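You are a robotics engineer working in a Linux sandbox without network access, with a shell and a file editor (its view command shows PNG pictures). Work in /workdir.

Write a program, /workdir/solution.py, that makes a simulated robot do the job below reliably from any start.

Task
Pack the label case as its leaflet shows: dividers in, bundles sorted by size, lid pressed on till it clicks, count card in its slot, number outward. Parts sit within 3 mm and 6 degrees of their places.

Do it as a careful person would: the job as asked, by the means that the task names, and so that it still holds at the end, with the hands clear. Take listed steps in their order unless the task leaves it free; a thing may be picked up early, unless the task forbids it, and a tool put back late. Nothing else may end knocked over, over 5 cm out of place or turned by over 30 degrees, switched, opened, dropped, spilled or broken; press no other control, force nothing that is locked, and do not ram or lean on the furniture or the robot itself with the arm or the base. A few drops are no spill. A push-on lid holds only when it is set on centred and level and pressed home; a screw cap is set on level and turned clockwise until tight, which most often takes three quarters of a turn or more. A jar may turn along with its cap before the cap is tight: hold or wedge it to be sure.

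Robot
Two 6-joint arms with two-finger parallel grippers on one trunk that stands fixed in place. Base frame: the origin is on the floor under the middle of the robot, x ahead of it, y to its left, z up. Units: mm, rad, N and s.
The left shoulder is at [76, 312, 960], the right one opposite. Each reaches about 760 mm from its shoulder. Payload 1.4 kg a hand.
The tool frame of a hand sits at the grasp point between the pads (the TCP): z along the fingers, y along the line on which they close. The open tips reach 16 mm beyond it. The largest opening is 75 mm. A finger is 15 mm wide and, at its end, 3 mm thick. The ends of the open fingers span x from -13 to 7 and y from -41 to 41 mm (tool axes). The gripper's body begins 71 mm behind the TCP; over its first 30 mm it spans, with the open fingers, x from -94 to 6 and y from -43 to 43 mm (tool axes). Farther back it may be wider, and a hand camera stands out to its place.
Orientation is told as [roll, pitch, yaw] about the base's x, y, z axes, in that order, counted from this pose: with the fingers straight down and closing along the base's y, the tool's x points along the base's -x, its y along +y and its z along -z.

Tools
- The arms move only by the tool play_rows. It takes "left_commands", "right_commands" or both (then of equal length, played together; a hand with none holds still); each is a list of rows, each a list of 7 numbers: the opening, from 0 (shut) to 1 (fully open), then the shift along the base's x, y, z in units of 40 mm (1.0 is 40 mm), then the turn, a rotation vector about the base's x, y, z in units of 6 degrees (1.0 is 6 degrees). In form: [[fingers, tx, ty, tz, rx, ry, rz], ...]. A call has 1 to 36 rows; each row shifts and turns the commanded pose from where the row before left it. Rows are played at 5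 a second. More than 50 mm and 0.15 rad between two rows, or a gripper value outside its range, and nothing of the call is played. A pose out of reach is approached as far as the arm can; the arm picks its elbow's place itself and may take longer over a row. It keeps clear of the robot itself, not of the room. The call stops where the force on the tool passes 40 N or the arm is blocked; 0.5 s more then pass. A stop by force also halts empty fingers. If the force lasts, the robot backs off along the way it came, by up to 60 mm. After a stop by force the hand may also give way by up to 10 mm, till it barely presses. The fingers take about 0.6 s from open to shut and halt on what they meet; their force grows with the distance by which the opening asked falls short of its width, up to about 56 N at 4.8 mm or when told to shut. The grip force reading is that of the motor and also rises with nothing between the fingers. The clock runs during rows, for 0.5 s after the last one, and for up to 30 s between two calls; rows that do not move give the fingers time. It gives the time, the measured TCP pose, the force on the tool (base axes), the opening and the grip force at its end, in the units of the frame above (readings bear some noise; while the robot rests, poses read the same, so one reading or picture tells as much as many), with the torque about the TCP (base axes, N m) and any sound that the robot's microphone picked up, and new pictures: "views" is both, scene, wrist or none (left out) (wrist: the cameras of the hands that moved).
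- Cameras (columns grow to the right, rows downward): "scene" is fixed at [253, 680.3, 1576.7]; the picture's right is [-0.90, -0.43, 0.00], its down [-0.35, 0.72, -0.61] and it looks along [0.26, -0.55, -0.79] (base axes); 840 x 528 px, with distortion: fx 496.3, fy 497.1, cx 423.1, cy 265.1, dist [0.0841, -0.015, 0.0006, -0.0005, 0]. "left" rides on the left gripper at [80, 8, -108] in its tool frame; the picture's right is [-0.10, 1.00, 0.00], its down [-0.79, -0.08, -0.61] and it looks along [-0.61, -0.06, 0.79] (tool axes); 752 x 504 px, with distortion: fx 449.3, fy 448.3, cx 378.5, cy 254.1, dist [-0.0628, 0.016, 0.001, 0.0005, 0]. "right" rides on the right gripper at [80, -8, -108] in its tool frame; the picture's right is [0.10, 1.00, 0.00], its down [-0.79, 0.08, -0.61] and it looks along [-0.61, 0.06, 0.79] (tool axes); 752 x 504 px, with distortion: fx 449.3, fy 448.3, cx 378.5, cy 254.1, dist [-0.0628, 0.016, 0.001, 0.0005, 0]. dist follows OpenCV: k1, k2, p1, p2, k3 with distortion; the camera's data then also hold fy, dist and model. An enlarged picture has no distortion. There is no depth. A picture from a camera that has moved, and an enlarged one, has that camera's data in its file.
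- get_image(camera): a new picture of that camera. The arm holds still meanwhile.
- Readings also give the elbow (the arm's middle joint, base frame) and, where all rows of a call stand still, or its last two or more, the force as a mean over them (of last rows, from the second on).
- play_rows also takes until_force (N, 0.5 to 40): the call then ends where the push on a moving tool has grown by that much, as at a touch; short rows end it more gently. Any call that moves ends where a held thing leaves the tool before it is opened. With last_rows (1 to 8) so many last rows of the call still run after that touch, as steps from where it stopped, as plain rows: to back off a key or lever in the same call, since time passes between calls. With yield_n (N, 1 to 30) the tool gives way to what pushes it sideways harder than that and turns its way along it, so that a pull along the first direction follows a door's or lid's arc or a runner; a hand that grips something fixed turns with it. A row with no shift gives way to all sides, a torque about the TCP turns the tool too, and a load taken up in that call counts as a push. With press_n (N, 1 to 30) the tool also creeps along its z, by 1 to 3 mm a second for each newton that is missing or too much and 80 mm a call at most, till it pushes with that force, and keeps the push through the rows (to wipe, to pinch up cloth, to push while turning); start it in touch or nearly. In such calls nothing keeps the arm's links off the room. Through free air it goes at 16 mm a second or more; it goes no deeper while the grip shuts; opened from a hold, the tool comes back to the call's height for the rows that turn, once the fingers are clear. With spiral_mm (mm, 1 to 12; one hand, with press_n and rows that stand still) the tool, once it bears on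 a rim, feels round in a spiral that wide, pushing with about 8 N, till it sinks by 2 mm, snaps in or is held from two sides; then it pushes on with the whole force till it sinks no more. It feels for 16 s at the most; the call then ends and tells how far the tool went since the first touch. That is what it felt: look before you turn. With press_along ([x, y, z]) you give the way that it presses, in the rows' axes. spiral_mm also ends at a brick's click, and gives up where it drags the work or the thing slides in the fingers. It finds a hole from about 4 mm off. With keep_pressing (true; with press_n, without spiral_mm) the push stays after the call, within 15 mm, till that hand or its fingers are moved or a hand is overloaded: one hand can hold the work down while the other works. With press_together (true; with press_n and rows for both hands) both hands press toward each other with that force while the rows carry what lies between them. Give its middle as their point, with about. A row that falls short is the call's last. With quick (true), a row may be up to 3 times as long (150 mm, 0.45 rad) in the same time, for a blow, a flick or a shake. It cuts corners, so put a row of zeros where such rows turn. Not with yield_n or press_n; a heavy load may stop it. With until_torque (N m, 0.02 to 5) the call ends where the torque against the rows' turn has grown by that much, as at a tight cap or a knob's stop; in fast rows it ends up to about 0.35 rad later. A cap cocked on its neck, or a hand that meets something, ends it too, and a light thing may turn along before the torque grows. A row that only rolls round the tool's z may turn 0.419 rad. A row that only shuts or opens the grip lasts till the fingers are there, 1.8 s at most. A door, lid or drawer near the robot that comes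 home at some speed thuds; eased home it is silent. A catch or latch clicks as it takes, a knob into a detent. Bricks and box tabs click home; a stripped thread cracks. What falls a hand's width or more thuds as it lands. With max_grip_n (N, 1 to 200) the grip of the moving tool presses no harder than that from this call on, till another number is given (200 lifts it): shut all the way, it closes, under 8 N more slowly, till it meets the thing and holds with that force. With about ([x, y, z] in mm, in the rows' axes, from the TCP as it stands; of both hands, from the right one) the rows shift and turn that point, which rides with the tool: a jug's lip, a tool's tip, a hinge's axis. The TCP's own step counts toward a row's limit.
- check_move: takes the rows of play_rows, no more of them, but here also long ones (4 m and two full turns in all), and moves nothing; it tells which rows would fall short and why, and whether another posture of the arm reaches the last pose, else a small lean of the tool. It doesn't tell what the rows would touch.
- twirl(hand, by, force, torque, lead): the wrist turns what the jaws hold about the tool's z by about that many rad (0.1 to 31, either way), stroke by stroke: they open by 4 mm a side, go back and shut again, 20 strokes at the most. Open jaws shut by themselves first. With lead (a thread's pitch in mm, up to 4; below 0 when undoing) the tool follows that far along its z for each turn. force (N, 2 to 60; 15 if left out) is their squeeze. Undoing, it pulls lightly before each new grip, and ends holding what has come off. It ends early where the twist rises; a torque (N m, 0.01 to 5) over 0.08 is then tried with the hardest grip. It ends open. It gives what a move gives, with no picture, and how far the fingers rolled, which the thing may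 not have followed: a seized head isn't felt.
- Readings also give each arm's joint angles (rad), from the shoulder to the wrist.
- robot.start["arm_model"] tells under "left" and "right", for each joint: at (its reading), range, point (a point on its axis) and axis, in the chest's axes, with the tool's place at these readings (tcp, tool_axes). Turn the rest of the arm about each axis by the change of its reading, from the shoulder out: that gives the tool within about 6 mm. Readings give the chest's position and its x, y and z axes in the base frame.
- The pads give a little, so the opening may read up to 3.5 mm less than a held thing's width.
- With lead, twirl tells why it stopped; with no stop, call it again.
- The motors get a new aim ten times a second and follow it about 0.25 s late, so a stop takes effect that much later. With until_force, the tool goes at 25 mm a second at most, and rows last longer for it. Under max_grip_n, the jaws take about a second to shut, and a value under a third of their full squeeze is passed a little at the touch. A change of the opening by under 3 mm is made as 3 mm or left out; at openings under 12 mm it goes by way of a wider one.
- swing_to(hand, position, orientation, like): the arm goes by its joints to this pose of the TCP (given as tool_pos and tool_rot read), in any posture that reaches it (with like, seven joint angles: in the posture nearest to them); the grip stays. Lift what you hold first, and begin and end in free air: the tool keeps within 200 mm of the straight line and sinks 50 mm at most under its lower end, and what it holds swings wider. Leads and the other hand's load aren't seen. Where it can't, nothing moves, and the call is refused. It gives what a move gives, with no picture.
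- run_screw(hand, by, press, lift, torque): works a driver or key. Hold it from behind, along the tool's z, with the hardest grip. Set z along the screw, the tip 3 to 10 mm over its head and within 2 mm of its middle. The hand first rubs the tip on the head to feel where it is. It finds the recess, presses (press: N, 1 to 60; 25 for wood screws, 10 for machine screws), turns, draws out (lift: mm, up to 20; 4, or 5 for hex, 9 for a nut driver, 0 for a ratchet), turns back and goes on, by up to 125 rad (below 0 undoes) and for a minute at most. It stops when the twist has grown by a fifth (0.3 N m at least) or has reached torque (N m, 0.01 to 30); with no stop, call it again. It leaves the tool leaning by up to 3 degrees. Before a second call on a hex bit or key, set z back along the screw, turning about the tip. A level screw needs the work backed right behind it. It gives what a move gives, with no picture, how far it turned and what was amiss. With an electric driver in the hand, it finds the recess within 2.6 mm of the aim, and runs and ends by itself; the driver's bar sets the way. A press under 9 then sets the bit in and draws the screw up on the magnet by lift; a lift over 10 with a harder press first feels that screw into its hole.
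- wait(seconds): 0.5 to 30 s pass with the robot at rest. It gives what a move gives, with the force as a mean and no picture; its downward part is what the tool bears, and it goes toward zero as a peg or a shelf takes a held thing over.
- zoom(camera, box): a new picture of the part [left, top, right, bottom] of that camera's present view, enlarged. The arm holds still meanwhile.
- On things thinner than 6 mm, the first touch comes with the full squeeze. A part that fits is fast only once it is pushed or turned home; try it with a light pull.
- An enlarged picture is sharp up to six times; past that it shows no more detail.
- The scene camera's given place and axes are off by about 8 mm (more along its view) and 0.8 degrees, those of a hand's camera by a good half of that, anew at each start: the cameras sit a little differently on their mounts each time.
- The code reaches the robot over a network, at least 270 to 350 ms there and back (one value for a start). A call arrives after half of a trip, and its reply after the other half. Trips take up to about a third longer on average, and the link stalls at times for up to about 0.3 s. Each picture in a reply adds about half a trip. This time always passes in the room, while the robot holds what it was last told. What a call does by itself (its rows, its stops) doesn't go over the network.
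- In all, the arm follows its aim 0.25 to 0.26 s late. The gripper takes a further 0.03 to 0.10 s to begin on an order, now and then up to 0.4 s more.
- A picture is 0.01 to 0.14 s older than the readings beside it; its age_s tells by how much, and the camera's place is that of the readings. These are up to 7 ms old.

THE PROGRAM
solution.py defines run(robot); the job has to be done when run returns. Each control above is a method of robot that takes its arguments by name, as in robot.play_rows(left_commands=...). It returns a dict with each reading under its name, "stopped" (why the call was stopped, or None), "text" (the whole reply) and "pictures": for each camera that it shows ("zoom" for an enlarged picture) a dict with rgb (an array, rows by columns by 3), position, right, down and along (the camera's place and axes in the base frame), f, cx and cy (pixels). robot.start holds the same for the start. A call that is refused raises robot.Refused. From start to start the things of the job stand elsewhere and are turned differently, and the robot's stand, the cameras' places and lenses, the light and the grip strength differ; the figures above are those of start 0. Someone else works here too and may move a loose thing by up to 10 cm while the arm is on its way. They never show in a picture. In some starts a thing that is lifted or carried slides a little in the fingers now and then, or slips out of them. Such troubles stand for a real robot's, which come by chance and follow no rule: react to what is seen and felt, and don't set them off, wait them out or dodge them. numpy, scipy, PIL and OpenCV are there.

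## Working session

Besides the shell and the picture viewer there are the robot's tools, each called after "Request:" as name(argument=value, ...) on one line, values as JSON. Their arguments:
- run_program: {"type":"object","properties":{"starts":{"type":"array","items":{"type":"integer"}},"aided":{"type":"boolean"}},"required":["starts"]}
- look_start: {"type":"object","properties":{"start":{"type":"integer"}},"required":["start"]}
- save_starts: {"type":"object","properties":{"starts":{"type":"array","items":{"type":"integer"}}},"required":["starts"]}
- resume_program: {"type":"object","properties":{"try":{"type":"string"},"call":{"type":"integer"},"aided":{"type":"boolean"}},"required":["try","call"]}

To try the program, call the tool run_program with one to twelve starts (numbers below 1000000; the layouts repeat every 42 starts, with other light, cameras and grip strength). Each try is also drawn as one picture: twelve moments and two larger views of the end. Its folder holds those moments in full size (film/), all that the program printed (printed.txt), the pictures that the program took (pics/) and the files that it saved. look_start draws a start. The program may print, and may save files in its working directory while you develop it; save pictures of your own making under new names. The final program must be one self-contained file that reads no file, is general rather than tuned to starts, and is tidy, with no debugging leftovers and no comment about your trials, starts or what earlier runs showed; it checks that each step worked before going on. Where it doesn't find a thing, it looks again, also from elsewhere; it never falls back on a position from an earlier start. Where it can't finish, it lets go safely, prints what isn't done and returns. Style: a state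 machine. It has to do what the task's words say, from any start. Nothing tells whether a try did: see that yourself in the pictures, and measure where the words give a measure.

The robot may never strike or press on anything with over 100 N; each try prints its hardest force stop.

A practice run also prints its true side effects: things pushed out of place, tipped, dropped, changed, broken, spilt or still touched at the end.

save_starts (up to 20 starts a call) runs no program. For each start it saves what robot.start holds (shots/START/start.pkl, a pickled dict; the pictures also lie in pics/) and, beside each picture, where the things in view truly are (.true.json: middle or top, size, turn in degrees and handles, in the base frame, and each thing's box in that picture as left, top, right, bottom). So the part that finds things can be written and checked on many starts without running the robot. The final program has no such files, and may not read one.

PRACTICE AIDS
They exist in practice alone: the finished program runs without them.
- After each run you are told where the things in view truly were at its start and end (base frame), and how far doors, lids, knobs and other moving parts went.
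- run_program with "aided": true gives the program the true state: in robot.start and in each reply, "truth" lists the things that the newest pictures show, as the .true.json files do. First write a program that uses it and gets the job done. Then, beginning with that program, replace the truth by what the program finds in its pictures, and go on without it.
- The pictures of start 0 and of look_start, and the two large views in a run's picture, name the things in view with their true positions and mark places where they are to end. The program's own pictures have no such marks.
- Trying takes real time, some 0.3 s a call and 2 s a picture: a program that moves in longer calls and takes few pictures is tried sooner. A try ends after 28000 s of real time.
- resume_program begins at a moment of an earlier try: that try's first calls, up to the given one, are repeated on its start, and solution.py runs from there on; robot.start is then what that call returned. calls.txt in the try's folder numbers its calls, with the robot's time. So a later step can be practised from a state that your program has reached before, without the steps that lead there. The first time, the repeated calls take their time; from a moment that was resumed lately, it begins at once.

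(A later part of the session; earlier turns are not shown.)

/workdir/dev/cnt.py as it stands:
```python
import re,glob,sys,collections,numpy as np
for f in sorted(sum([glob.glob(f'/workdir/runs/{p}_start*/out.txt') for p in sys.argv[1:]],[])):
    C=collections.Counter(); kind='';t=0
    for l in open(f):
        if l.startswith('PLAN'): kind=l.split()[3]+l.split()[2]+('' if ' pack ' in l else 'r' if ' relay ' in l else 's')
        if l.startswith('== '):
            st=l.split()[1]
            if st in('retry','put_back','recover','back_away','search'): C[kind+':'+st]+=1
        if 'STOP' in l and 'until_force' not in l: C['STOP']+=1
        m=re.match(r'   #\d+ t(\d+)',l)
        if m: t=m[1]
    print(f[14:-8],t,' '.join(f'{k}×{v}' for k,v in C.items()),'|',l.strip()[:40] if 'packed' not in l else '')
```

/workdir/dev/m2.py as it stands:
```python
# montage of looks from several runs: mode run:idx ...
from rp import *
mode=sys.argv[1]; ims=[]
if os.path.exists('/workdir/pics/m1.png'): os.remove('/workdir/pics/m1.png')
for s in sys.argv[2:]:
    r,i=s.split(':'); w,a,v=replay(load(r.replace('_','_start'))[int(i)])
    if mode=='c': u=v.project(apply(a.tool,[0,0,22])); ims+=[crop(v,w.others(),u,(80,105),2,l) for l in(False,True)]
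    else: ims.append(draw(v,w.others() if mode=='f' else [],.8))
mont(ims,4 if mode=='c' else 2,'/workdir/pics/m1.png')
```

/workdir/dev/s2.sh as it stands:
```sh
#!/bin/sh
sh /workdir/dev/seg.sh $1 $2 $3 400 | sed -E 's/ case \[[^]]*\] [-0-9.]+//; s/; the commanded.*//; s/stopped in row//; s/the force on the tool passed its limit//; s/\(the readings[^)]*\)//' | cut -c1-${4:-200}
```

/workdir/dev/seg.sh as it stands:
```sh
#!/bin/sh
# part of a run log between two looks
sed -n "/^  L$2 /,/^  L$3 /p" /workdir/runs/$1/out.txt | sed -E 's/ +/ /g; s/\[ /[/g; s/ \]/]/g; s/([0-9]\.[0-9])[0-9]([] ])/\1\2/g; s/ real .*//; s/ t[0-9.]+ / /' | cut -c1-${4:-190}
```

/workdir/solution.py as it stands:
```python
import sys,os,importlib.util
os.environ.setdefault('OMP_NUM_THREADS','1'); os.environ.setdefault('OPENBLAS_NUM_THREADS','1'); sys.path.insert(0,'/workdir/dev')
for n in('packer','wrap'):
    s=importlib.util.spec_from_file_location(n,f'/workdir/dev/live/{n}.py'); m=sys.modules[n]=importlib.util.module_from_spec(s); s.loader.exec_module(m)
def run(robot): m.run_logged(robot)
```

Request:
run_program(starts=[551,558,593,600,546,560,564,570,571,574,579,587], aided=true)

```text
start 551: the program ran to its end; ended at 844 s after 490 calls; force stops 0; side effects: none; picture: runs/041_start551/film.png
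truly, at the start (base frame, mm): divider middle [700.0, 345.0, 753.0], turned 0.0 degrees; divider middle [645.0, 345.0, 753.0], turned 0.0 degrees; xxl label bundle middle [446.0, 384.0, 752.0], turned -52.0 degrees; xxxl label bundle middle [442.0, 262.0, 752.0], turned 94.0 degrees; xl label bundle middle [458.0, 205.0, 752.0], turned -85.0 degrees; xxxl label bundle middle [444.0, 142.0, 752.0], turned -177.0 degrees; xxxl label bundle middle [452.0, -5.0, 752.0], turned -83.0 degrees; xxl label bundle middle [428.0, -92.0, 752.0], turned 102.0 degrees; xl label bundle middle [480.0, -206.0, 752.0], turned -122.0 degrees; xxxl label bundle middle [510.0, -119.0, 752.0], turned 120.0 degrees; xxl label bundle middle [643.0, -141.0, 752.0], turned 92.0 degrees; count card middle [590.0, 345.0, 760.0], turned -90.0 degrees; case lid middle [550.0, 100.0, 764.0], turned -90.0 degrees; small square tray middle [520.0, -390.0, 741.0], turned -90.0 degrees; spare label bundle middle [485.0, -278.0, 742.0], turned -84.0 degrees; l label bundle middle [458.0, 65.0, 752.0], turned -94.0 degrees
truly, at the end (base frame, mm): divider middle [669.0, 184.0, 757.0], turned -89.0 degrees; divider middle [671.0, 87.0, 757.0], turned -89.0 degrees; xxl label bundle middle [670.0, 136.0, 756.0], turned -89.0 degrees; xxxl label bundle middle [672.0, 68.0, 756.0], turned 91.0 degrees; xl label bundle middle [668.0, 204.0, 756.0], turned -89.0 degrees; xxxl label bundle middle [671.0, 39.0, 756.0], turned -89.0 degrees; xxxl label bundle middle [672.0, 11.0, 756.0], turned -89.0 degrees; xxl label bundle middle [669.0, 164.0, 756.0], turned 91.0 degrees; xl label bundle middle [667.0, 232.0, 756.0], turned -89.0 degrees; xxxl label bundle middle [672.0, -18.0, 756.0], turned 91.0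 degrees; xxl label bundle middle [671.0, 107.0, 756.0], turned 91.0 degrees; count card middle [621.0, -11.0, 764.0], turned -89.0 degrees; case lid middle [670.0, 107.0, 773.0], turned -89.0 degrees; small square tray middle [520.0, -390.0, 741.0], turned -90.0 degrees; spare label bundle middle [485.0, -278.0, 742.0], turned -84.0 degrees; thread reel middle [565.0, -280.0, 757.0], turned 90.0 degrees
The case is packed. [1, 2, 1, 1, 1, 1, 2, 1, 1, 1, 2, 1, 1]

start 558: the program ran to its end; ended at 1013 s after 581 calls; force stops 0; side effects: none; picture: runs/041_start558/film.png
truly, at the start (base frame, mm): divider middle [700.0, 295.0, 753.0], turned 0.0 degrees; divider middle [645.0, 295.0, 753.0], turned 0.0 degrees; xxl label bundle middle [438.0, 330.0, 752.0], turned -44.0 degrees; xxxl label bundle middle [482.0, 222.0, 752.0], turned -77.0 degrees; xl label bundle middle [422.0, 157.0, 752.0], turned 127.0 degrees; xxxl label bundle middle [452.0, 85.0, 752.0], turned -95.0 degrees; xxxl label bundle middle [414.0, -54.0, 751.0], turned -68.0 degrees; xxl label bundle middle [395.0, -106.0, 744.0], turned -26.0 degrees; xl label bundle middle [434.0, -182.0, 752.0], turned -118.0 degrees; xxxl label bundle middle [536.0, -208.0, 752.0], turned 2.0 degrees; xxl label bundle middle [626.0, -183.0, 752.0], turned 146.0 degrees; count card middle [590.0, 295.0, 760.0], turned -90.0 degrees; case lid middle [558.0, 97.0, 764.0], turned 92.0 degrees; l label bundle middle [458.0, 15.0, 752.0], turned -94.0 degrees; green work board middle [585.0, 50.0, 740.0], turned -90.0 degrees; label case middle [663.0, 50.0, 748.0], turned -90.0 degrees
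truly, at the end (base frame, mm): divider middle [670.0, 127.0, 757.0], turned 91.0 degrees; divider middle [671.0, 31.0, 757.0], turned 91.0 degrees; xxl label bundle middle [670.0, 106.0, 756.0], turned -89.0 degrees; xxxl label bundle middle [671.0, -19.0, 756.0], turned -89.0 degrees; xl label bundle middle [670.0, 147.0, 756.0], turned 91.0 degrees; xxxl label bundle middle [671.0, 11.0, 756.0], turned -89.0 degrees; xxxl label bundle middle [671.0, -75.0, 756.0], turned -89.0 degrees; xxl label bundle middle [671.0, 50.0, 756.0], turned -89.0 degrees; xl label bundle middle [669.0, 175.0, 756.0], turned -89.0 degrees; xxxl label bundle middle [671.0, -47.0, 756.0], turned 91.0 degrees; xxl label bundle middle [670.0, 78.0, 756.0], turned 91.0 degrees; count card middle [621.0, -66.0, 764.0], turned -90.0 degrees; case lid middle [670.0, 51.0, 773.0], turned 91.0 degrees; small square tray middle [520.0, -440.0, 741.0], turned -90.0 degrees; spare label bundle middle [485.0, -328.0, 742.0], turned -84.0 degrees; thread reel middle [565.0, -330.0, 757.0], turned 90.0 degrees
The case is packed. [3, 2, 1, 1, 1, 2, 3, 1, 1, 2, 1, 1, 1]

start 593: the program ran to its end; ended at 854 s after 507 calls; force stops 0; side effects: none; picture: runs/041_start593/film.png
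truly, at the start (base frame, mm): divider middle [700.0, 345.0, 753.0], turned 0.0 degrees; divider middle [645.0, 345.0, 753.0], turned 0.0 degrees; xxl label bundle middle [446.0, 384.0, 752.0], turned -52.0 degrees; xxxl label bundle middle [442.0, 262.0, 752.0], turned 94.0 degrees; xl label bundle middle [458.0, 205.0, 752.0], turned -85.0 degrees; xxxl label bundle middle [444.0, 142.0, 752.0], turned -177.0 degrees; xxxl label bundle middle [452.0, -5.0, 752.0], turned -83.0 degrees; xxl label bundle middle [428.0, -92.0, 752.0], turned 102.0 degrees; xl label bundle middle [480.0, -206.0, 752.0], turned -122.0 degrees; xxxl label bundle middle [510.0, -119.0, 752.0], turned 120.0 degrees; xxl label bundle middle [643.0, -141.0, 752.0], turned 92.0 degrees; count card middle [590.0, 345.0, 760.0], turned -90.0 degrees; case lid middle [550.0, 100.0, 764.0], turned -90.0 degrees; small square tray middle [520.0, -390.0, 741.0], turned -90.0 degrees; spare label bundle middle [485.0, -278.0, 742.0], turned -84.0 degrees; thread reel middle [565.0, -280.0, 757.0], turned 90.0 degrees
truly, at the end (base frame, mm): divider middle [670.0, 186.0, 757.0], turned -89.0 degrees; divider middle [672.0, 89.0, 757.0], turned -89.0 degrees; xxl label bundle middle [670.0, 137.0, 756.0], turned -89.0 degrees; xxxl label bundle middle [672.0, 69.0, 756.0], turned 91.0 degrees; xl label bundle middle [671.0, 205.0, 756.0], turned -89.0 degrees; xxxl label bundle middle [672.0, 13.0, 756.0], turned -89.0 degrees; xxxl label bundle middle [672.0, 41.0, 756.0], turned -89.0 degrees; xxl label bundle middle [669.0, 165.0, 756.0], turned 91.0 degrees; xl label bundle middle [668.0, 233.0, 756.0], turned -89.0 degrees; xxxl label bundle middle [674.0, -16.0, 756.0], turned -90.0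 degrees; xxl label bundle middle [671.0, 109.0, 756.0], turned 91.0 degrees; count card middle [623.0, -7.0, 764.0], turned -89.0 degrees; case lid middle [671.0, 109.0, 773.0], turned -89.0 degrees; small square tray middle [520.0, -390.0, 741.0], turned -90.0 degrees; spare label bundle middle [485.0, -278.0, 742.0], turned -84.0 degrees; thread reel middle [565.0, -280.0, 757.0], turned 90.0 degrees
The case is packed. [1, 2, 1, 1, 1, 1, 2, 1, 1, 1, 3, 1, 1]

start 600: the program ran to its end; ended at 1084 s after 668 calls; force stops 0; side effects: none; picture: runs/041_start600/film.png
truly, at the start (base frame, mm): divider middle [700.0, 295.0, 753.0], turned 0.0 degrees; divider middle [645.0, 295.0, 753.0], turned 0.0 degrees; xxl label bundle middle [438.0, 330.0, 752.0], turned -44.0 degrees; xxxl label bundle middle [482.0, 222.0, 752.0], turned -77.0 degrees; xl label bundle middle [422.0, 157.0, 752.0], turned 127.0 degrees; xxxl label bundle middle [452.0, 85.0, 752.0], turned -95.0 degrees; xxxl label bundle middle [414.0, -54.0, 751.0], turned -68.0 degrees; xxl label bundle middle [395.0, -106.0, 744.0], turned -26.0 degrees; xl label bundle middle [434.0, -182.0, 752.0], turned -118.0 degrees; xxxl label bundle middle [536.0, -208.0, 752.0], turned 2.0 degrees; xxl label bundle middle [626.0, -183.0, 752.0], turned 146.0 degrees; count card middle [590.0, 295.0, 760.0], turned -90.0 degrees; case lid middle [558.0, 97.0, 764.0], turned 92.0 degrees; l label bundle middle [458.0, 15.0, 752.0], turned -94.0 degrees; spare label bundle middle [485.0, -328.0, 742.0], turned -84.0 degrees; thread reel middle [565.0, -330.0, 757.0], turned 90.0 degrees
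truly, at the end (base frame, mm): divider middle [668.0, 127.0, 757.0], turned 90.0 degrees; divider middle [669.0, 30.0, 757.0], turned -90.0 degrees; xxl label bundle middle [669.0, 105.0, 756.0], turned -90.0 degrees; xxxl label bundle middle [668.0, -18.0, 756.0], turned -90.0 degrees; xl label bundle middle [669.0, 146.0, 756.0], turned 91.0 degrees; xxxl label bundle middle [668.0, 11.0, 756.0], turned -90.0 degrees; xxxl label bundle middle [668.0, -75.0, 756.0], turned -90.0 degrees; xxl label bundle middle [669.0, 49.0, 756.0], turned -90.0 degrees; xl label bundle middle [669.0, 175.0, 756.0], turned -89.0 degrees; xxxl label bundle middle [668.0, -46.0, 756.0], turned -90.0 degrees; xxl label bundle middle [668.0, 77.0, 756.0], turned 90.0 degrees; count card middle [619.0, -67.0, 764.0], turned -90.0 degrees; case lid middle [668.0, 50.0, 773.0], turned 90.0 degrees; small square tray middle [520.0, -440.0, 741.0], turned -90.0 degrees; spare label bundle middle [485.0, -328.0, 742.0], turned -84.0 degrees; thread reel middle [565.0, -330.0, 757.0], turned 90.0 degrees
The case is packed. [1, 2, 1, 1, 1, 2, 3, 1, 1, 2, 1, 1, 1]

start 546: the program ran to its end; ended at 829 s after 490 calls; force stops 0; side effects: none; picture: runs/041_start546/film.png
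truly, at the start (base frame, mm): divider middle [650.0, 245.0, 753.0], turned 0.0 degrees; divider middle [595.0, 245.0, 753.0], turned 0.0 degrees; xxl label bundle middle [423.0, 282.0, 752.0], turned -73.0 degrees; xxxl label bundle middle [402.0, 175.0, 752.0], turned -83.0 degrees; xl label bundle middle [388.0, 116.0, 752.0], turned -27.0 degrees; xxxl label bundle middle [414.0, 19.0, 752.0], turned 24.0 degrees; xxxl label bundle middle [419.0, -89.0, 752.0], turned 157.0 degrees; xxl label bundle middle [408.0, -175.0, 752.0], turned -99.0 degrees; xl label bundle middle [374.0, -314.0, 752.0], turned 36.0 degrees; xxxl label bundle middle [531.0, -212.0, 752.0], turned -127.0 degrees; xxl label bundle middle [592.0, -223.0, 752.0], turned 14.0 degrees; count card middle [540.0, 245.0, 760.0], turned -90.0 degrees; case lid middle [500.0, 0.0, 764.0], turned -90.0 degrees; l label bundle middle [408.0, -35.0, 752.0], turned -94.0 degrees; green work board middle [535.0, 0.0, 740.0], turned -90.0 degrees; spare label bundle middle [435.0, -378.0, 742.0], turned -84.0 degrees
truly, at the end (base frame, mm): divider middle [625.0, 78.0, 757.0], turned 90.0 degrees; divider middle [625.0, -18.0, 757.0], turned 90.0 degrees; xxl label bundle middle [625.0, 60.0, 756.0], turned -90.0 degrees; xxxl label bundle middle [624.0, -65.0, 756.0], turned -90.0 degrees; xl label bundle middle [626.0, 98.0, 756.0], turned 90.0 degrees; xxxl label bundle middle [625.0, -94.0, 756.0], turned -90.0 degrees; xxxl label bundle middle [625.0, -123.0, 756.0], turned 90.0 degrees; xxl label bundle middle [624.0, 31.0, 756.0], turned -90.0 degrees; xl label bundle middle [627.0, 126.0, 756.0], turned 90.0 degrees; xxxl label bundle middle [625.0, -37.0, 756.0], turned -90.0 degrees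; xxl label bundle middle [625.0, 2.0, 756.0], turned 89.0 degrees; count card middle [574.0, -114.0, 764.0], turned -90.0 degrees; case lid middle [625.0, 2.0, 773.0], turned -90.0 degrees; small square tray middle [470.0, -490.0, 741.0], turned -90.0 degrees; spare label bundle middle [435.0, -378.0, 742.0], turned -84.0 degrees; thread reel middle [515.0, -380.0, 757.0], turned 90.0 degrees
The case is packed. [1, 1, 1, 3, 1, 1, 1, 1, 1, 1, 2, 1, 1]

start 560: the program ran to its end; ended at 644 s after 393 calls; force stops 0; side effects: none; picture: runs/041_start560/film.png
truly, at the start (base frame, mm): divider middle [500.0, 295.0, 753.0], turned 0.0 degrees; divider middle [445.0, 295.0, 753.0], turned 0.0 degrees; xxl label bundle middle [327.0, 353.0, 752.0], turned 122.0 degrees; xxxl label bundle middle [312.0, 237.0, 752.0], turned -169.0 degrees; xl label bundle middle [258.0, 155.0, 752.0], turned -85.0 degrees; xxxl label bundle middle [252.0, 85.0, 752.0], turned -95.0 degrees; xxxl label bundle middle [252.0, -55.0, 752.0], turned -83.0 degrees; xxl label bundle middle [307.0, -134.0, 752.0], turned -59.0 degrees; xl label bundle middle [329.0, -256.0, 752.0], turned -6.0 degrees; xxxl label bundle middle [384.0, -159.0, 752.0], turned -166.0 degrees; xxl label bundle middle [417.0, -228.0, 752.0], turned 126.0 degrees; count card middle [390.0, 295.0, 760.0], turned -90.0 degrees; case lid middle [350.0, 50.0, 764.0], turned -90.0 degrees; l label bundle middle [258.0, 15.0, 752.0], turned -94.0 degrees; green work board middle [385.0, 50.0, 740.0], turned -90.0 degrees; label case middle [463.0, 50.0, 748.0], turned -90.0 degrees
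truly, at the end (base frame, mm): divider middle [477.0, 127.0, 757.0], turned -90.0 degrees; divider middle [476.0, 30.0, 757.0], turned -90.0 degrees; xxl label bundle middle [477.0, 80.0, 756.0], turned 90.0 degrees; xxxl label bundle middle [476.0, 11.0, 756.0], turned -90.0 degrees; xl label bundle middle [477.0, 147.0, 756.0], turned -89.0 degrees; xxxl label bundle middle [477.0, -46.0, 756.0], turned -90.0 degrees; xxxl label bundle middle [477.0, -74.0, 756.0], turned -90.0 degrees; xxl label bundle middle [477.0, 108.0, 756.0], turned 90.0 degrees; xl label bundle middle [476.0, 175.0, 756.0], turned 90.0 degrees; xxxl label bundle middle [476.0, -17.0, 756.0], turned -90.0 degrees; xxl label bundle middle [478.0, 50.0, 756.0], turned 90.0 degrees; count card middle [427.0, -67.0, 764.0], turned -90.0 degrees; case lid middle [477.0, 50.0, 773.0], turned -90.0 degrees; small square tray middle [320.0, -440.0, 741.0], turned -90.0 degrees; thread reel middle [365.0, -330.0, 757.0], turned 90.0 degrees; spare label bundle middle [285.0, -328.0, 742.0], turned -84.0 degrees
The case is packed. [1, 1, 1, 1, 1, 1, 1, 1, 1, 1, 1, 1, 1]

start 564: the program ran to its end; ended at 856 s after 482 calls; force stops 0; side effects: none; picture: runs/041_start564/film.png
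truly, at the start (base frame, mm): divider middle [500.0, 295.0, 753.0], turned 0.0 degrees; divider middle [445.0, 295.0, 753.0], turned 0.0 degrees; xxl label bundle middle [306.0, 316.0, 752.0], turned 132.0 degrees; xxxl label bundle middle [278.0, 247.0, 752.0], turned 67.0 degrees; xl label bundle middle [198.0, 174.0, 744.0], turned -6.0 degrees; xxxl label bundle middle [252.0, 85.0, 752.0], turned -95.0 degrees; xxxl label bundle middle [215.0, -44.0, 751.0], turned 98.0 degrees; xxl label bundle middle [230.0, -100.0, 752.0], turned 91.0 degrees; xl label bundle middle [280.0, -196.0, 752.0], turned 151.0 degrees; xxxl label bundle middle [348.0, -193.0, 752.0], turned 111.0 degrees; xxl label bundle middle [426.0, -189.0, 752.0], turned -150.0 degrees; count card middle [390.0, 295.0, 760.0], turned -90.0 degrees; case lid middle [350.0, 50.0, 764.0], turned -90.0 degrees; l label bundle middle [258.0, 15.0, 752.0], turned -94.0 degrees; green work board middle [385.0, 50.0, 740.0], turned -90.0 degrees; label case middle [463.0, 50.0, 748.0], turned -90.0 degrees
truly, at the end (base frame, mm): divider middle [477.0, 126.0, 757.0], turned -90.0 degrees; divider middle [477.0, 29.0, 757.0], turned -90.0 degrees; xxl label bundle middle [477.0, 107.0, 756.0], turned 90.0 degrees; xxxl label bundle middle [477.0, -47.0, 756.0], turned 90.0 degrees; xl label bundle middle [477.0, 175.0, 756.0], turned -90.0 degrees; xxxl label bundle middle [476.0, -18.0, 756.0], turned 90.0 degrees; xxxl label bundle middle [477.0, -75.0, 756.0], turned 90.0 degrees; xxl label bundle middle [477.0, 79.0, 756.0], turned 90.0 degrees; xl label bundle middle [477.0, 146.0, 756.0], turned -90.0 degrees; xxxl label bundle middle [476.0, 10.0, 756.0], turned 90.0 degrees; xxl label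 bundle middle [477.0, 49.0, 756.0], turned -90.0 degrees; count card middle [427.0, -67.0, 764.0], turned -90.0 degrees; case lid middle [477.0, 50.0, 773.0], turned -90.0 degrees; small square tray middle [320.0, -440.0, 741.0], turned -90.0 degrees; thread reel middle [365.0, -330.0, 757.0], turned 90.0 degrees; spare label bundle middle [285.0, -328.0, 742.0], turned -84.0 degrees
The case is packed. [1, 1, 2, 4, 1, 1, 1, 1, 1, 2, 2, 1, 1]

start 570: the program ran to its end; ended at 1048 s after 588 calls; force stops 0; side effects: none; picture: runs/041_start570/film.png
truly, at the start (base frame, mm): divider middle [500.0, 245.0, 753.0], turned 0.0 degrees; divider middle [445.0, 245.0, 753.0], turned 0.0 degrees; xxl label bundle middle [250.0, 278.0, 752.0], turned 94.0 degrees; xxxl label bundle middle [222.0, 127.0, 752.0], turned 24.0 degrees; xl label bundle middle [288.0, 97.0, 752.0], turned 168.0 degrees; xxxl label bundle middle [213.0, 24.0, 750.0], turned 94.0 degrees; xxxl label bundle middle [252.0, -105.0, 752.0], turned -83.0 degrees; xxl label bundle middle [291.0, -195.0, 752.0], turned 6.0 degrees; xl label bundle middle [201.0, -260.0, 746.0], turned -11.0 degrees; xxxl label bundle middle [385.0, -251.0, 752.0], turned -65.0 degrees; xxl label bundle middle [462.0, -281.0, 752.0], turned -64.0 degrees; count card middle [390.0, 245.0, 760.0], turned -90.0 degrees; case lid middle [350.0, 0.0, 764.0], turned -90.0 degrees; l label bundle middle [258.0, -35.0, 752.0], turned -94.0 degrees; green work board middle [385.0, 0.0, 740.0], turned -90.0 degrees; label case middle [463.0, 0.0, 748.0], turned -90.0 degrees
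truly, at the end (base frame, mm): divider middle [474.0, 77.0, 757.0], turned -87.0 degrees; divider middle [478.0, -19.0, 757.0], turned 92.0 degrees; xxl label bundle middle [477.0, 2.0, 756.0], turned 93.0 degrees; xxxl label bundle middle [482.0, -95.0, 756.0], turned -88.0 degrees; xl label bundle middle [473.0, 98.0, 756.0], turned -87.0 degrees; xxxl label bundle middle [484.0, -124.0, 756.0], turned -88.0 degrees; xxxl label bundle middle [479.0, -67.0, 756.0], turned -88.0 degrees; xxl label bundle middle [476.0, 58.0, 756.0], turned 93.0 degrees; xl label bundle middle [471.0, 126.0, 756.0], turned 94.0 degrees; xxxl label bundle middle [478.0, -39.0, 756.0], turned -88.0 degrees; xxl label bundle middle [475.0, 30.0, 756.0], turned -87.0 degrees; count card middle [431.0, -118.0, 764.0], turned -88.0 degrees; case lid middle [478.0, 1.0, 773.0], turned -87.0 degrees; small square tray middle [320.0, -490.0, 741.0], turned -90.0 degrees; thread reel middle [365.0, -380.0, 757.0], turned 90.0 degrees; spare label bundle middle [285.0, -378.0, 742.0], turned -84.0 degrees
The case is packed. [1, 1, 1, 2, 1, 1, 2, 1, 1, 2, 2, 1, 8]

start 571: the program ran to its end; ended at 885 s after 515 calls; force stops 0; side effects: none; picture: runs/041_start571/film.png
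truly, at the start (base frame, mm): divider middle [650.0, 195.0, 753.0], turned 0.0 degrees; divider middle [595.0, 195.0, 753.0], turned 0.0 degrees; xxl label bundle middle [350.0, 215.0, 746.0], turned 163.0 degrees; xxxl label bundle middle [402.0, 125.0, 752.0], turned -83.0 degrees; xl label bundle middle [408.0, 55.0, 752.0], turned -85.0 degrees; xxxl label bundle middle [389.0, -21.0, 752.0], turned 138.0 degrees; xxxl label bundle middle [422.0, -150.0, 752.0], turned 70.0 degrees; xxl label bundle middle [372.0, -234.0, 752.0], turned 158.0 degrees; xl label bundle middle [467.0, -393.0, 744.0], turned 100.0 degrees; xxxl label bundle middle [480.0, -276.0, 752.0], turned 109.0 degrees; xxl label bundle middle [579.0, -301.0, 752.0], turned -70.0 degrees; count card middle [540.0, 195.0, 760.0], turned -90.0 degrees; case lid middle [500.0, -50.0, 764.0], turned -90.0 degrees; l label bundle middle [408.0, -85.0, 752.0], turned -94.0 degrees; green work board middle [535.0, -50.0, 740.0], turned -90.0 degrees; spare label bundle middle [435.0, -428.0, 742.0], turned -84.0 degrees
truly, at the end (base frame, mm): divider middle [625.0, 29.0, 757.0], turned 90.0 degrees; divider middle [625.0, -68.0, 757.0], turned 90.0 degrees; xxl label bundle middle [624.0, 10.0, 756.0], turned 90.0 degrees; xxxl label bundle middle [626.0, -114.0, 756.0], turned -90.0 degrees; xl label bundle middle [624.0, 49.0, 756.0], turned -90.0 degrees; xxxl label bundle middle [626.0, -172.0, 756.0], turned 90.0 degrees; xxxl label bundle middle [625.0, -144.0, 756.0], turned 91.0 degrees; xxl label bundle middle [624.0, -18.0, 756.0], turned 90.0 degrees; xl label bundle middle [624.0, 77.0, 756.0], turned 90.0 degrees; xxxl label bundle middle [624.0, -86.0, 756.0], turned 90.0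 degrees; xxl label bundle middle [625.0, -46.0, 756.0], turned -90.0 degrees; count card middle [576.0, -164.0, 764.0], turned -90.0 degrees; case lid middle [625.0, -47.0, 773.0], turned -90.0 degrees; spare label bundle middle [435.0, -428.0, 742.0], turned -84.0 degrees; small square tray middle [470.0, -540.0, 741.0], turned -90.0 degrees; thread reel middle [515.0, -430.0, 757.0], turned 90.0 degrees
The case is packed. [1, 1, 2, 3, 1, 1, 1, 1, 1, 1, 1, 1, 1]

start 574: the program ran to its end; ended at 790 s after 458 calls; force stops 0; side effects: none; picture: runs/041_start574/film.png
truly, at the start (base frame, mm): divider middle [600.0, 295.0, 753.0], turned 0.0 degrees; divider middle [545.0, 295.0, 753.0], turned 0.0 degrees; xxl label bundle middle [378.0, 332.0, 752.0], turned -65.0 degrees; xxxl label bundle middle [390.0, 177.0, 752.0], turned 9.0 degrees; xl label bundle middle [335.0, 159.0, 752.0], turned 72.0 degrees; xxxl label bundle middle [372.0, 93.0, 752.0], turned 72.0 degrees; xxxl label bundle middle [352.0, -55.0, 752.0], turned -83.0 degrees; xxl label bundle middle [339.0, -138.0, 752.0], turned 120.0 degrees; xl label bundle middle [405.0, -267.0, 752.0], turned -71.0 degrees; xxxl label bundle middle [476.0, -210.0, 752.0], turned -74.0 degrees; xxl label bundle middle [582.0, -240.0, 752.0], turned 146.0 degrees; count card middle [490.0, 295.0, 760.0], turned -90.0 degrees; case lid middle [450.0, 50.0, 764.0], turned -90.0 degrees; l label bundle middle [358.0, 15.0, 752.0], turned -94.0 degrees; spare label bundle middle [385.0, -328.0, 742.0], turned -84.0 degrees; green work board middle [485.0, 50.0, 740.0], turned -90.0 degrees
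truly, at the end (base frame, mm): divider middle [577.0, 126.0, 757.0], turned -90.0 degrees; divider middle [577.0, 30.0, 757.0], turned -90.0 degrees; xxl label bundle middle [576.0, 106.0, 756.0], turned -90.0 degrees; xxxl label bundle middle [577.0, -75.0, 756.0], turned -91.0 degrees; xl label bundle middle [578.0, 145.0, 756.0], turned 90.0 degrees; xxxl label bundle middle [576.0, -47.0, 756.0], turned 90.0 degrees; xxxl label bundle middle [576.0, 10.0, 756.0], turned -90.0 degrees; xxl label bundle middle [577.0, 78.0, 756.0], turned 90.0 degrees; xl label bundle middle [578.0, 174.0, 756.0], turned -90.0 degrees; xxxl label bundle middle [576.0, -18.0, 756.0], turned -90.0 degrees; xxl label bundle middle [577.0, 50.0, 756.0], turned -90.0 degrees; count card middle [526.0, -66.0, 764.0], turned -90.0 degrees; case lid middle [577.0, 50.0, 773.0], turned -90.0 degrees; small square tray middle [420.0, -440.0, 741.0], turned -90.0 degrees; spare label bundle middle [385.0, -328.0, 742.0], turned -84.0 degrees; thread reel middle [465.0, -330.0, 757.0], turned 90.0 degrees
The case is packed. [1, 1, 1, 2, 1, 1, 2, 1, 1, 1, 1, 1, 1]

start 579: the program ran to its end; ended at 749 s after 476 calls; force stops 0; side effects: none; picture: runs/041_start579/film.png
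truly, at the start (base frame, mm): divider middle [650.0, 245.0, 753.0], turned 0.0 degrees; divider middle [595.0, 245.0, 753.0], turned 0.0 degrees; xxl label bundle middle [436.0, 263.0, 752.0], turned -119.0 degrees; xxxl label bundle middle [385.0, 181.0, 752.0], turned 166.0 degrees; xl label bundle middle [408.0, 105.0, 752.0], turned -85.0 degrees; xxxl label bundle middle [410.0, 45.0, 752.0], turned 150.0 degrees; xxxl label bundle middle [402.0, -105.0, 752.0], turned -83.0 degrees; xxl label bundle middle [409.0, -188.0, 752.0], turned 154.0 degrees; xl label bundle middle [380.0, -309.0, 752.0], turned 95.0 degrees; xxxl label bundle middle [523.0, -208.0, 752.0], turned 44.0 degrees; xxl label bundle middle [629.0, -264.0, 752.0], turned 104.0 degrees; count card middle [540.0, 245.0, 760.0], turned -90.0 degrees; case lid middle [500.0, 0.0, 764.0], turned -90.0 degrees; l label bundle middle [408.0, -35.0, 752.0], turned -94.0 degrees; green work board middle [535.0, 0.0, 740.0], turned -90.0 degrees; spare label bundle middle [435.0, -378.0, 742.0], turned -84.0 degrees
truly, at the end (base frame, mm): divider middle [627.0, 75.0, 757.0], turned 89.0 degrees; divider middle [626.0, -22.0, 757.0], turned -91.0 degrees; xxl label bundle middle [627.0, 55.0, 756.0], turned -91.0 degrees; xxxl label bundle middle [625.0, -41.0, 756.0], turned 89.0 degrees; xl label bundle middle [629.0, 94.0, 756.0], turned -91.0 degrees; xxxl label bundle middle [625.0, -127.0, 756.0], turned 89.0 degrees; xxxl label bundle middle [625.0, -70.0, 756.0], turned -91.0 degrees; xxl label bundle middle [627.0, 27.0, 756.0], turned 89.0 degrees; xl label bundle middle [629.0, 122.0, 756.0], turned 89.0 degrees; xxxl label bundle middle [625.0, -98.0, 756.0], turned 89.0 degrees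; xxl label bundle middle [626.0, -1.0, 756.0], turned 89.0 degrees; count card middle [575.0, -117.0, 764.0], turned -91.0 degrees; case lid middle [627.0, -2.0, 773.0], turned -91.0 degrees; small square tray middle [470.0, -490.0, 741.0], turned -90.0 degrees; spare label bundle middle [435.0, -378.0, 742.0], turned -84.0 degrees
The case is packed. [1, 1, 1, 2, 1, 1, 1, 1, 1, 1, 1, 1, 1]

start 587: the program ran to its end; ended at 717 s after 438 calls; force stops 0; side effects: none; picture: runs/041_start587/film.png
truly, at the start (base frame, mm): divider middle [550.0, 195.0, 753.0], turned 0.0 degrees; divider middle [495.0, 195.0, 753.0], turned 0.0 degrees; xxl label bundle middle [260.0, 229.0, 749.0], turned -78.0 degrees; xxxl label bundle middle [331.0, 118.0, 752.0], turned -97.0 degrees; xl label bundle middle [293.0, 40.0, 752.0], turned -23.0 degrees; xxxl label bundle middle [302.0, -15.0, 752.0], turned -95.0 degrees; xxxl label bundle middle [313.0, -141.0, 752.0], turned 146.0 degrees; xxl label bundle middle [296.0, -234.0, 752.0], turned 158.0 degrees; xl label bundle middle [354.0, -365.0, 752.0], turned 175.0 degrees; xxxl label bundle middle [384.0, -284.0, 752.0], turned -54.0 degrees; xxl label bundle middle [467.0, -305.0, 752.0], turned -132.0 degrees; count card middle [440.0, 195.0, 760.0], turned -90.0 degrees; case lid middle [400.0, -50.0, 764.0], turned -90.0 degrees; l label bundle middle [308.0, -85.0, 752.0], turned -94.0 degrees; green work board middle [435.0, -50.0, 740.0], turned -90.0 degrees; label case middle [513.0, -50.0, 748.0], turned -90.0 degrees
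truly, at the end (base frame, mm): divider middle [520.0, 28.0, 757.0], turned 90.0 degrees; divider middle [521.0, -69.0, 757.0], turned 91.0 degrees; xxl label bundle middle [520.0, -48.0, 756.0], turned -89.0 degrees; xxxl label bundle middle [521.0, -174.0, 756.0], turned -89.0 degrees; xl label bundle middle [519.0, 48.0, 756.0], turned 90.0 degrees; xxxl label bundle middle [521.0, -146.0, 756.0], turned -89.0 degrees; xxxl label bundle middle [521.0, -89.0, 756.0], turned 90.0 degrees; xxl label bundle middle [520.0, -19.0, 756.0], turned 90.0 degrees; xl label bundle middle [519.0, 77.0, 756.0], turned -90.0 degrees; xxxl label bundle middle [521.0, -118.0, 756.0], turned -89.0 degrees; xxl label bundle middle [519.0, 9.0, 756.0], turned -89.0 degrees; count card middle [472.0, -165.0, 764.0], turned -89.0 degrees; case lid middle [520.0, -49.0, 773.0], turned -89.0 degrees; small square tray middle [370.0, -540.0, 741.0], turned -90.0 degrees; spare label bundle middle [335.0, -428.0, 742.0], turned -84.0 degrees; thread reel middle [415.0, -430.0, 757.0], turned 90.0 degrees
The case is packed. [1, 1, 1, 1, 1, 1, 2, 1, 2, 1, 1, 1, 1]
```

```bash
cd /workdir/dev; cp good_033.py ../solution.py; cp -r src src_bak14; python cnt.py 041; cat ev.sh; sh ev.sh 041_start570 200 | tail -40
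```

```text
041_start546 828 :search×6 xl3:retry×1 xl3:put_back×1 | 
041_start551 844 :search×6 | 
041_start558 1012 :search×6 divider0:back_away×1 | 
041_start560 644 :search×6 | 
041_start564 855 :search×6 | 
041_start570 1048 :search×6 xxxl9:back_away×1 card12:search×3 lid12s:search×7 | 
041_start571 884 :search×6 STOP×1 xl2:recover×1 xl2:search×1 card12:retry×1 | 
041_start574 789 :search×6 | 
041_start579 749 :search×6 | 
041_start587 717 :search×6 STOP×1 xxxl8:recover×1 xxxl8:search×1 | 
041_start593 853 :search×6 xxxl10:search×1 | 
041_start600 1084 :search×6 divider1:retry×1 lid11:retry×1 card12:retry×2 | 
#!/bin/sh
# unusual events of a run
awk '/^  L[0-9]/{l=$1} /^== (retry|search|recover|back_away|finish|inspect|tamp|put_back)|False [01]\.|again .* None|STOP|heard|Stopped|Error|again .* True .*moved/{print l,$0} /^PLAN/{if($3==s)print l,$0; s=$3}' /workdir/runs/$1/out.txt | grep -v 'again .* True' | sed -E 's/ +/ /g; s/\[ /[/g; s/([0-9])\.[0-9]*([] ,])/\1\2/g; s/real [0-9]+ cpu [0-9]+//; s/moved.*ERR/ERR/; s/ target.*//; s/stopped in row//; s/F \[[^]]*\]//' | cut -c1-${2:-125} | uniq -f1
L7 == search #18 
L7 PLAN step 0 divider at [-33 245 13] left w 2 gap 7 pack cost 0 grip [0 -18 180] skew 0
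L34 again xl False 0.08/98 at [-200 175 12 ] [0 0 -140] ERR [-5 5 0 ]
L35 PLAN step 3 xl at [-195 170 12] left w 27 gap 7 pack cost 1 grip [0 0 0] skew 0
L70 PLAN step 6 xxl at [-179 227 12] left w 27 gap 7 pack cost 2 grip [0 -15 0] skew 0
L104 == back_away #322 
L105 PLAN step 9 xxxl at [-256 127 12] right w 27 gap 7 pack cost 2 grip [0 -33 0] skew 0
L121 PLAN step 10 xxxl at [-83 -235 12] right w 27 gap 7 pack cost 1 grip [0 0 0] skew 0
L132 again xxxl False 0.00/127 at [-0 -125 16 ] [0 0 -0] ERR [-1 0 0 ]
L133 == inspect #407 
L144 #443 t748 r n15 g0 d [0 0 0] w 55 54  {'press_n': 26, 'press_along': [0, 0, -1]} EXTRA {'heard': 'snap'}
L152 again card False 0.00/26 at [-47 -116 20] [16 2 90] ERR [3 -0 -3]
L153 again card False 0.00/39 at [-47 -115 20] [16 2 90] ERR [3 0 -3]
L153 == search #476 
L158 == search #493 
L163 again cloth False 0.12/101 at [-131 -330 14] [89 1 -0] moved [0 0 0] [0 0 0] 
L163 == search #503 
L163 PLAN step 12 lid at [-0 -0 20] right w 56 gap 7 slide cost 6 grip [0 -15 0] skew 0
L165 PLAN step 12 lid at [1 -30 20] right w 56 gap 7 slide cost 6 grip [0 -15 0] skew 0
L167 again card False 0.00/43 at [-42 -119 16] [53 1 -90] ERR [7 1 -7]
L167 == search #529 
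L168 PLAN step 12 lid at [2 -5 20] right w 56 gap 7 slide cost 6 grip [0 -15 0] skew 0
L170 again card False 0.00/41 at [-26 -124 16 ] [54 -2 -84] ERR [7 0 -7]
L170 == search #543 
L171 == search #545 
L172 == search #547 
L172 PLAN step 12 lid at [0 -2 20] right w 56 gap 7 slide cost 20 grip [0 -15 0] skew 0
L174 == search #558 
L182 again divider False 0.38/37 at [-87 245 13 ] [0 0 90] ERR [-84 168 -4]
L184 == search #583 
L185 == inspect #585 
L186 == finish #587 
```

```bash
cd /workdir/dev; sh s2.sh 041_start570 146 186 190 | grep -v '^ *#' | cut -c1-210
```

```text
 L146 #451 tool [-85.6 249.8 72.7] lag -0.9 b0.67/635 c0.99/107
 again card True 0.88/52 at [-87.6 245. 20.] [0. 0. 90.] moved [0. 0. 0.] [0. 0. 0.] ERR [0. 0. 0.]
== grasp #451
== carry #455
 L147 #457 tool [-47.8 -113.8 78.1] lag -0.0 b1.00/94 c0.70/133 h0.97/33 h0.91/32 off [3.0 -2.0 31.6] [-0.1 -0.0 -0.0] slide [-0.7 0.0 -0.7] 0.1 ERR [-0.2 0.2 -0.3]
== insert #457
 L148 #459 tool [-51.8 -110.0 60.2] lag -0.7 b1.00/89 c0.81/113 h0.55/33 h0.58/33 off [-0.8 2.2 13.7] [0.1 0.0 -0.1] slide [-0.7 0.0 -0.7] 0.0 ERR [-0.2 0.1 -0.2]
 L149 #461 tool [-50.6 -111. 61.9] lag 0.2 b1.00/90 c0.88/136 h0.91/33 h0.86/36 off [0.4 0.9 15.4] [-0.1 -0.0 -0.0] slide [-0.6 0.1 -0.7] 0.1 ERR [0.2 0. -0.6]
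 L150 #467 tool [-50.6 -110.9 47.3] lag 0.7 b1.00/86 c0.82/141 h0.92/12 h0.91/11 off [0.4 1.2 0.8] [-0.0 0.1 0.0] slide [-0.7 0.1 -0.7] 0.1 ERR [0.1 0.1 -0.2]
== release #467
== verify #470
 L151 #472 tool [-93.0 -118.4 91.7] lag -0.0 b1.00/45 c0.86/273
 again card True 0.80/41 at [-47.6 -116.0 20.6] [16. 2. 90.] moved [3.6 0.6 -3.3] [-1.6 15.5 -0.3] ERR [2.9 -0. -3.4]
 L152 #474 tool [-91.7 -119.0 90.8] lag 1.1 b0.98/43 c0.86/275
 again card False 0.00/26 at [-47.5 -116.0 20.6] [16. 2. 90.] moved [0. 0. 0.] [0. 0. 0.] ERR [3.1 -0. -3.4]
 L153 #476 tool [-74.3 -102.8 97.5] lag 1.2 b1.00/62 c0.81/237
 again card False 0.00/39 at [-47.0 -115.8 20.6] [16. 2. 90.] moved [0. 0. 0.] [0. 0. 0.] ERR [3.5 0.1 -3.4]
== search #476
 L154 #481 tool [-90.2 -134.3 161.3] lag -1.0 b0.63/284 c0.47/332 b0.63/284 c0.47/332 b0.62/283 c0.44/264 c0.54/570
 L155 #485 tool [-81.3 -152.7 162.1] lag -0.6 b0.65/282 c0.47/365 b0.66/282 c0.47/365 b0.66/283 c0.48/365 c0.56/579 c0.56/579 c0.55/579
 L156 #487 tool [-119.0 -296.9 165.5] lag -0.9 b0.67/200 c0.85/60
 L157 #489 tool [-264.4 -95.7 165.2] lag -1.0 b0.97/250 c0.68/151
 L158 #493 tool [-242.7 -266.0 169.7] lag -0.1 b0.79/187 c0.39/124 b0.78/187 c0.43/124 b0.67/184 c0.48/125
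 new card [-104.2 -375.4 3.0] [54. 3. -121.] False ERR [-53.6 -259.5 -20.9]
== choose #493
== search #493
 L159 #495 tool [-139.1 -376.5 166.0] lag -0.1 b0.82/157 c0.56/142
 L160 #497 tool [-123.6 -279.3 165.7] lag -0.6 b0.92/135 c0.51/199
 L161 #499 tool [-244.1 -264.6 169.7] lag -0.6 b0.93/212 c0.61/54
 new cloth [-131.1 -330.3 14.5] [89. 1. -0.] False 
 L162 #501 tool [-88.2 -127.8 163.4] lag 0.3 b1.00/148 c0.53/324
 new card [-42.7 -115.4 16.2] [53. 1. -89.] True ERR [7.8 0.5 -7.8]
== choose #501
== identify #501
 L163 #503 tool [-138.2 -297.3 109.0] lag -0.7 b1.00/122 c0.00/0
 again cloth False 0.12/101 at [-131.1 -330.3 14.5] [89. 1. -0.] moved [0. 0. 0.] [0. 0. 0.] 
== choose #503
== search #503
== choose #503
== present_slot #503
PLAN step 12 lid at [-0. -0. 20.] right w 56.0 gap 7.0 slide cost 6.5 grip [0. -15. 0.] skew 0 target [0. -30. 20.] [0. 0. -0.]
== approach #503
 L164 #505 tool [-2.2 0.4 90.1] lag 0.6 b1.00/88 c1.00/99
== grasp #505
== slide #509
 L165 #517 tool [-52.3 -47.7 158.0] lag -0.3 b0.71/290 c0.61/215
== choose #517
== present_slot #517
PLAN step 12 lid at [1. -30. 20.] right w 56.0 gap 7.0 slide cost 6.4 grip [0. -15. 0.] skew 0 target [0. 0. 20.] [0. 0. 0.]
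== approach #517
 L166 #519 tool [-1.6 -30.3 92.3] lag 2.1 b1.00/93 c1.00/92
== grasp #519
== slide #522
 L167 #529 tool [-72.2 -0.9 152.0] lag -0.4 b0.62/239 c0.64/384
 again card False 0.00/43 at [-42.1 -119.6 16.2] [53. 1. -90.] moved [0. 0. 0.] [0. 0. 0.] ERR [7.4 1.3 -7.8]
== choose #529
== search #529
 L168 #531 tool [-87.7 -118.1 163.5] lag 0.1 b1.00/146 c0.53/334
 new card [-41.8 -121.9 16.7] [54. -2. -92.] True ERR [7.8 -0.9 -7.3]
== choose #531
== present_slot #531
PLAN step 12 lid at [2. -5. 20.] right w 56.0 gap 7.0 slide cost 6.5 grip [0. -15. 0.] skew 0 target [0. 0. 20.] [0. 0. 10.]
== approach #531
 L169 #533 tool [0.4 -5.0 90.] lag 0.6 b1.00/90 c1.00/93
== grasp #533
== slide #537
 L170 #543 tool [-71.4 0.0 151.4] lag -0.8 b0.61/256 c0.67/378
 again card False 0.00/41 at [-26.0 -124.5 16.7] [54. -2. -84.] moved [0. 0. 0.] [0. 0. 0.] ERR [7.6 0.5 -7.3]
== choose #543
== search #543
 L171 #545 tool [-70.2 -123.8 162.3] lag -0.5 b0.98/158 c0.52/311
 new card [-26.1 -122.6 15.9] [53. 5. -79.] True ERR [7.4 2.3 -8.1]
== choose #545
== search #545
 L172 #547 tool [-77.8 -93.1 158.1] lag -0.4 b0.99/143 c0.52/272
 new card [-111.9 -410.2 -9.] [90. 0. 102.] False ERR [-78.4 -285.2 -33.]
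== choose #547
== search #547
== choose #547
== present_slot #547
PLAN step 12 lid at [0. -2. 20.] right w 56.0 gap 7.0 slide cost 20.6 grip [0. -15. 0.] skew 0 target [0. 0. 20.] [0. 0. 0.]
== approach #547
 L173 #549 tool [-3.7 -3.5 91.8] lag 1.6 b0.86/98 c1.00/101
== grasp #549
== slide #552
 L174 #558 tool [-71.7 0.3 150.7] lag -1.2 b0.62/233 c0.56/413
== choose #558
== present_slot #558
== choose #558
== present_slot #558
== choose #558
== search #558
 L175 #560 tool [-141.8 -426.8 166.4] lag -0.1 b0.86/281 c0.00/0
 L176 #562 tool [-121.1 -294.9 165.5] lag -1.1 b0.61/199 c0.55/91
 L177 #566 tool [-245.9 -262.7 168.7] lag -1.0 b0.74/193 c0.49/101 b0.73/193 c0.49/101 b0.74/194 c0.54/102
 L178 #570 tool [-83.4 -153.2 163.1] lag 0.3 b0.67/277 c0.48/368 b0.68/277 c0.49/370 b0.68/279 c0.51/370 c0.53/595 c0.54/594 c0.54/594
 L179 #572 tool [-266.2 -94.1 166.8] lag 0.2 b1.00/252 c0.70/152
 L180 #574 tool [-275.8 48.9 164.1] lag 1.0 b0.62/439 c0.73/175
 L181 #577 tool [-59.5 164.0 160.9] lag -0.1 b0.63/604 c0.79/78
 new divider [-87.6 245. 13.] [0. 0. 90.] False ERR [-84. 168. -4.]
 L182 #579 tool [-270.0 235.6 166.4] lag 1.7 b0.74/314 c0.85/80
 again divider False 0.38/37 at [-87.6 245. 13.] [0. 0. 90.] moved [0. 0. 0.] [0. 0. 0.] ERR [-84. 168. -4.]
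 L183 #581 tool [-138.7 272.7 167.7] lag 2.0 b0.67/447 c0.52/101
== seek_in_slots #581
 L184 #583 tool [-89.5 -119.6 92.1] lag 0.1 b1.00/46 c0.68/313
== choose #583
== search #583
== choose #583
== search #583
== choose #583
== present_slot #583
== choose #583
== present_slot #583
== choose #583
== present_slot #583
== choose #583
== verify #583
 L185 #585 tool [-89.1 -120.5 92.8] lag 0.1 b1.00/47 c0.88/266
 again card True 0.64/42 at [-47.6 -118.0 23.9] [-0. -0. 93.] moved [-0.2 0.0 0.0] [0. 0. 0.2] ERR [-1. -0.1 -0.]
== choose #585
== return_case #585
== choose #585
== return_case #585
== choose #585
== return_case #585
== choose #585
== inspect #585
 L186 #587 tool [-58. 18.6 146.8] lag 0.4 b1.00/133 c0.61/320
```

```bash
cd /workdir/dev; python m2.py r 041_570:151 041_570:152 041_570:153 041_570:185
```

```text
(no output)
```

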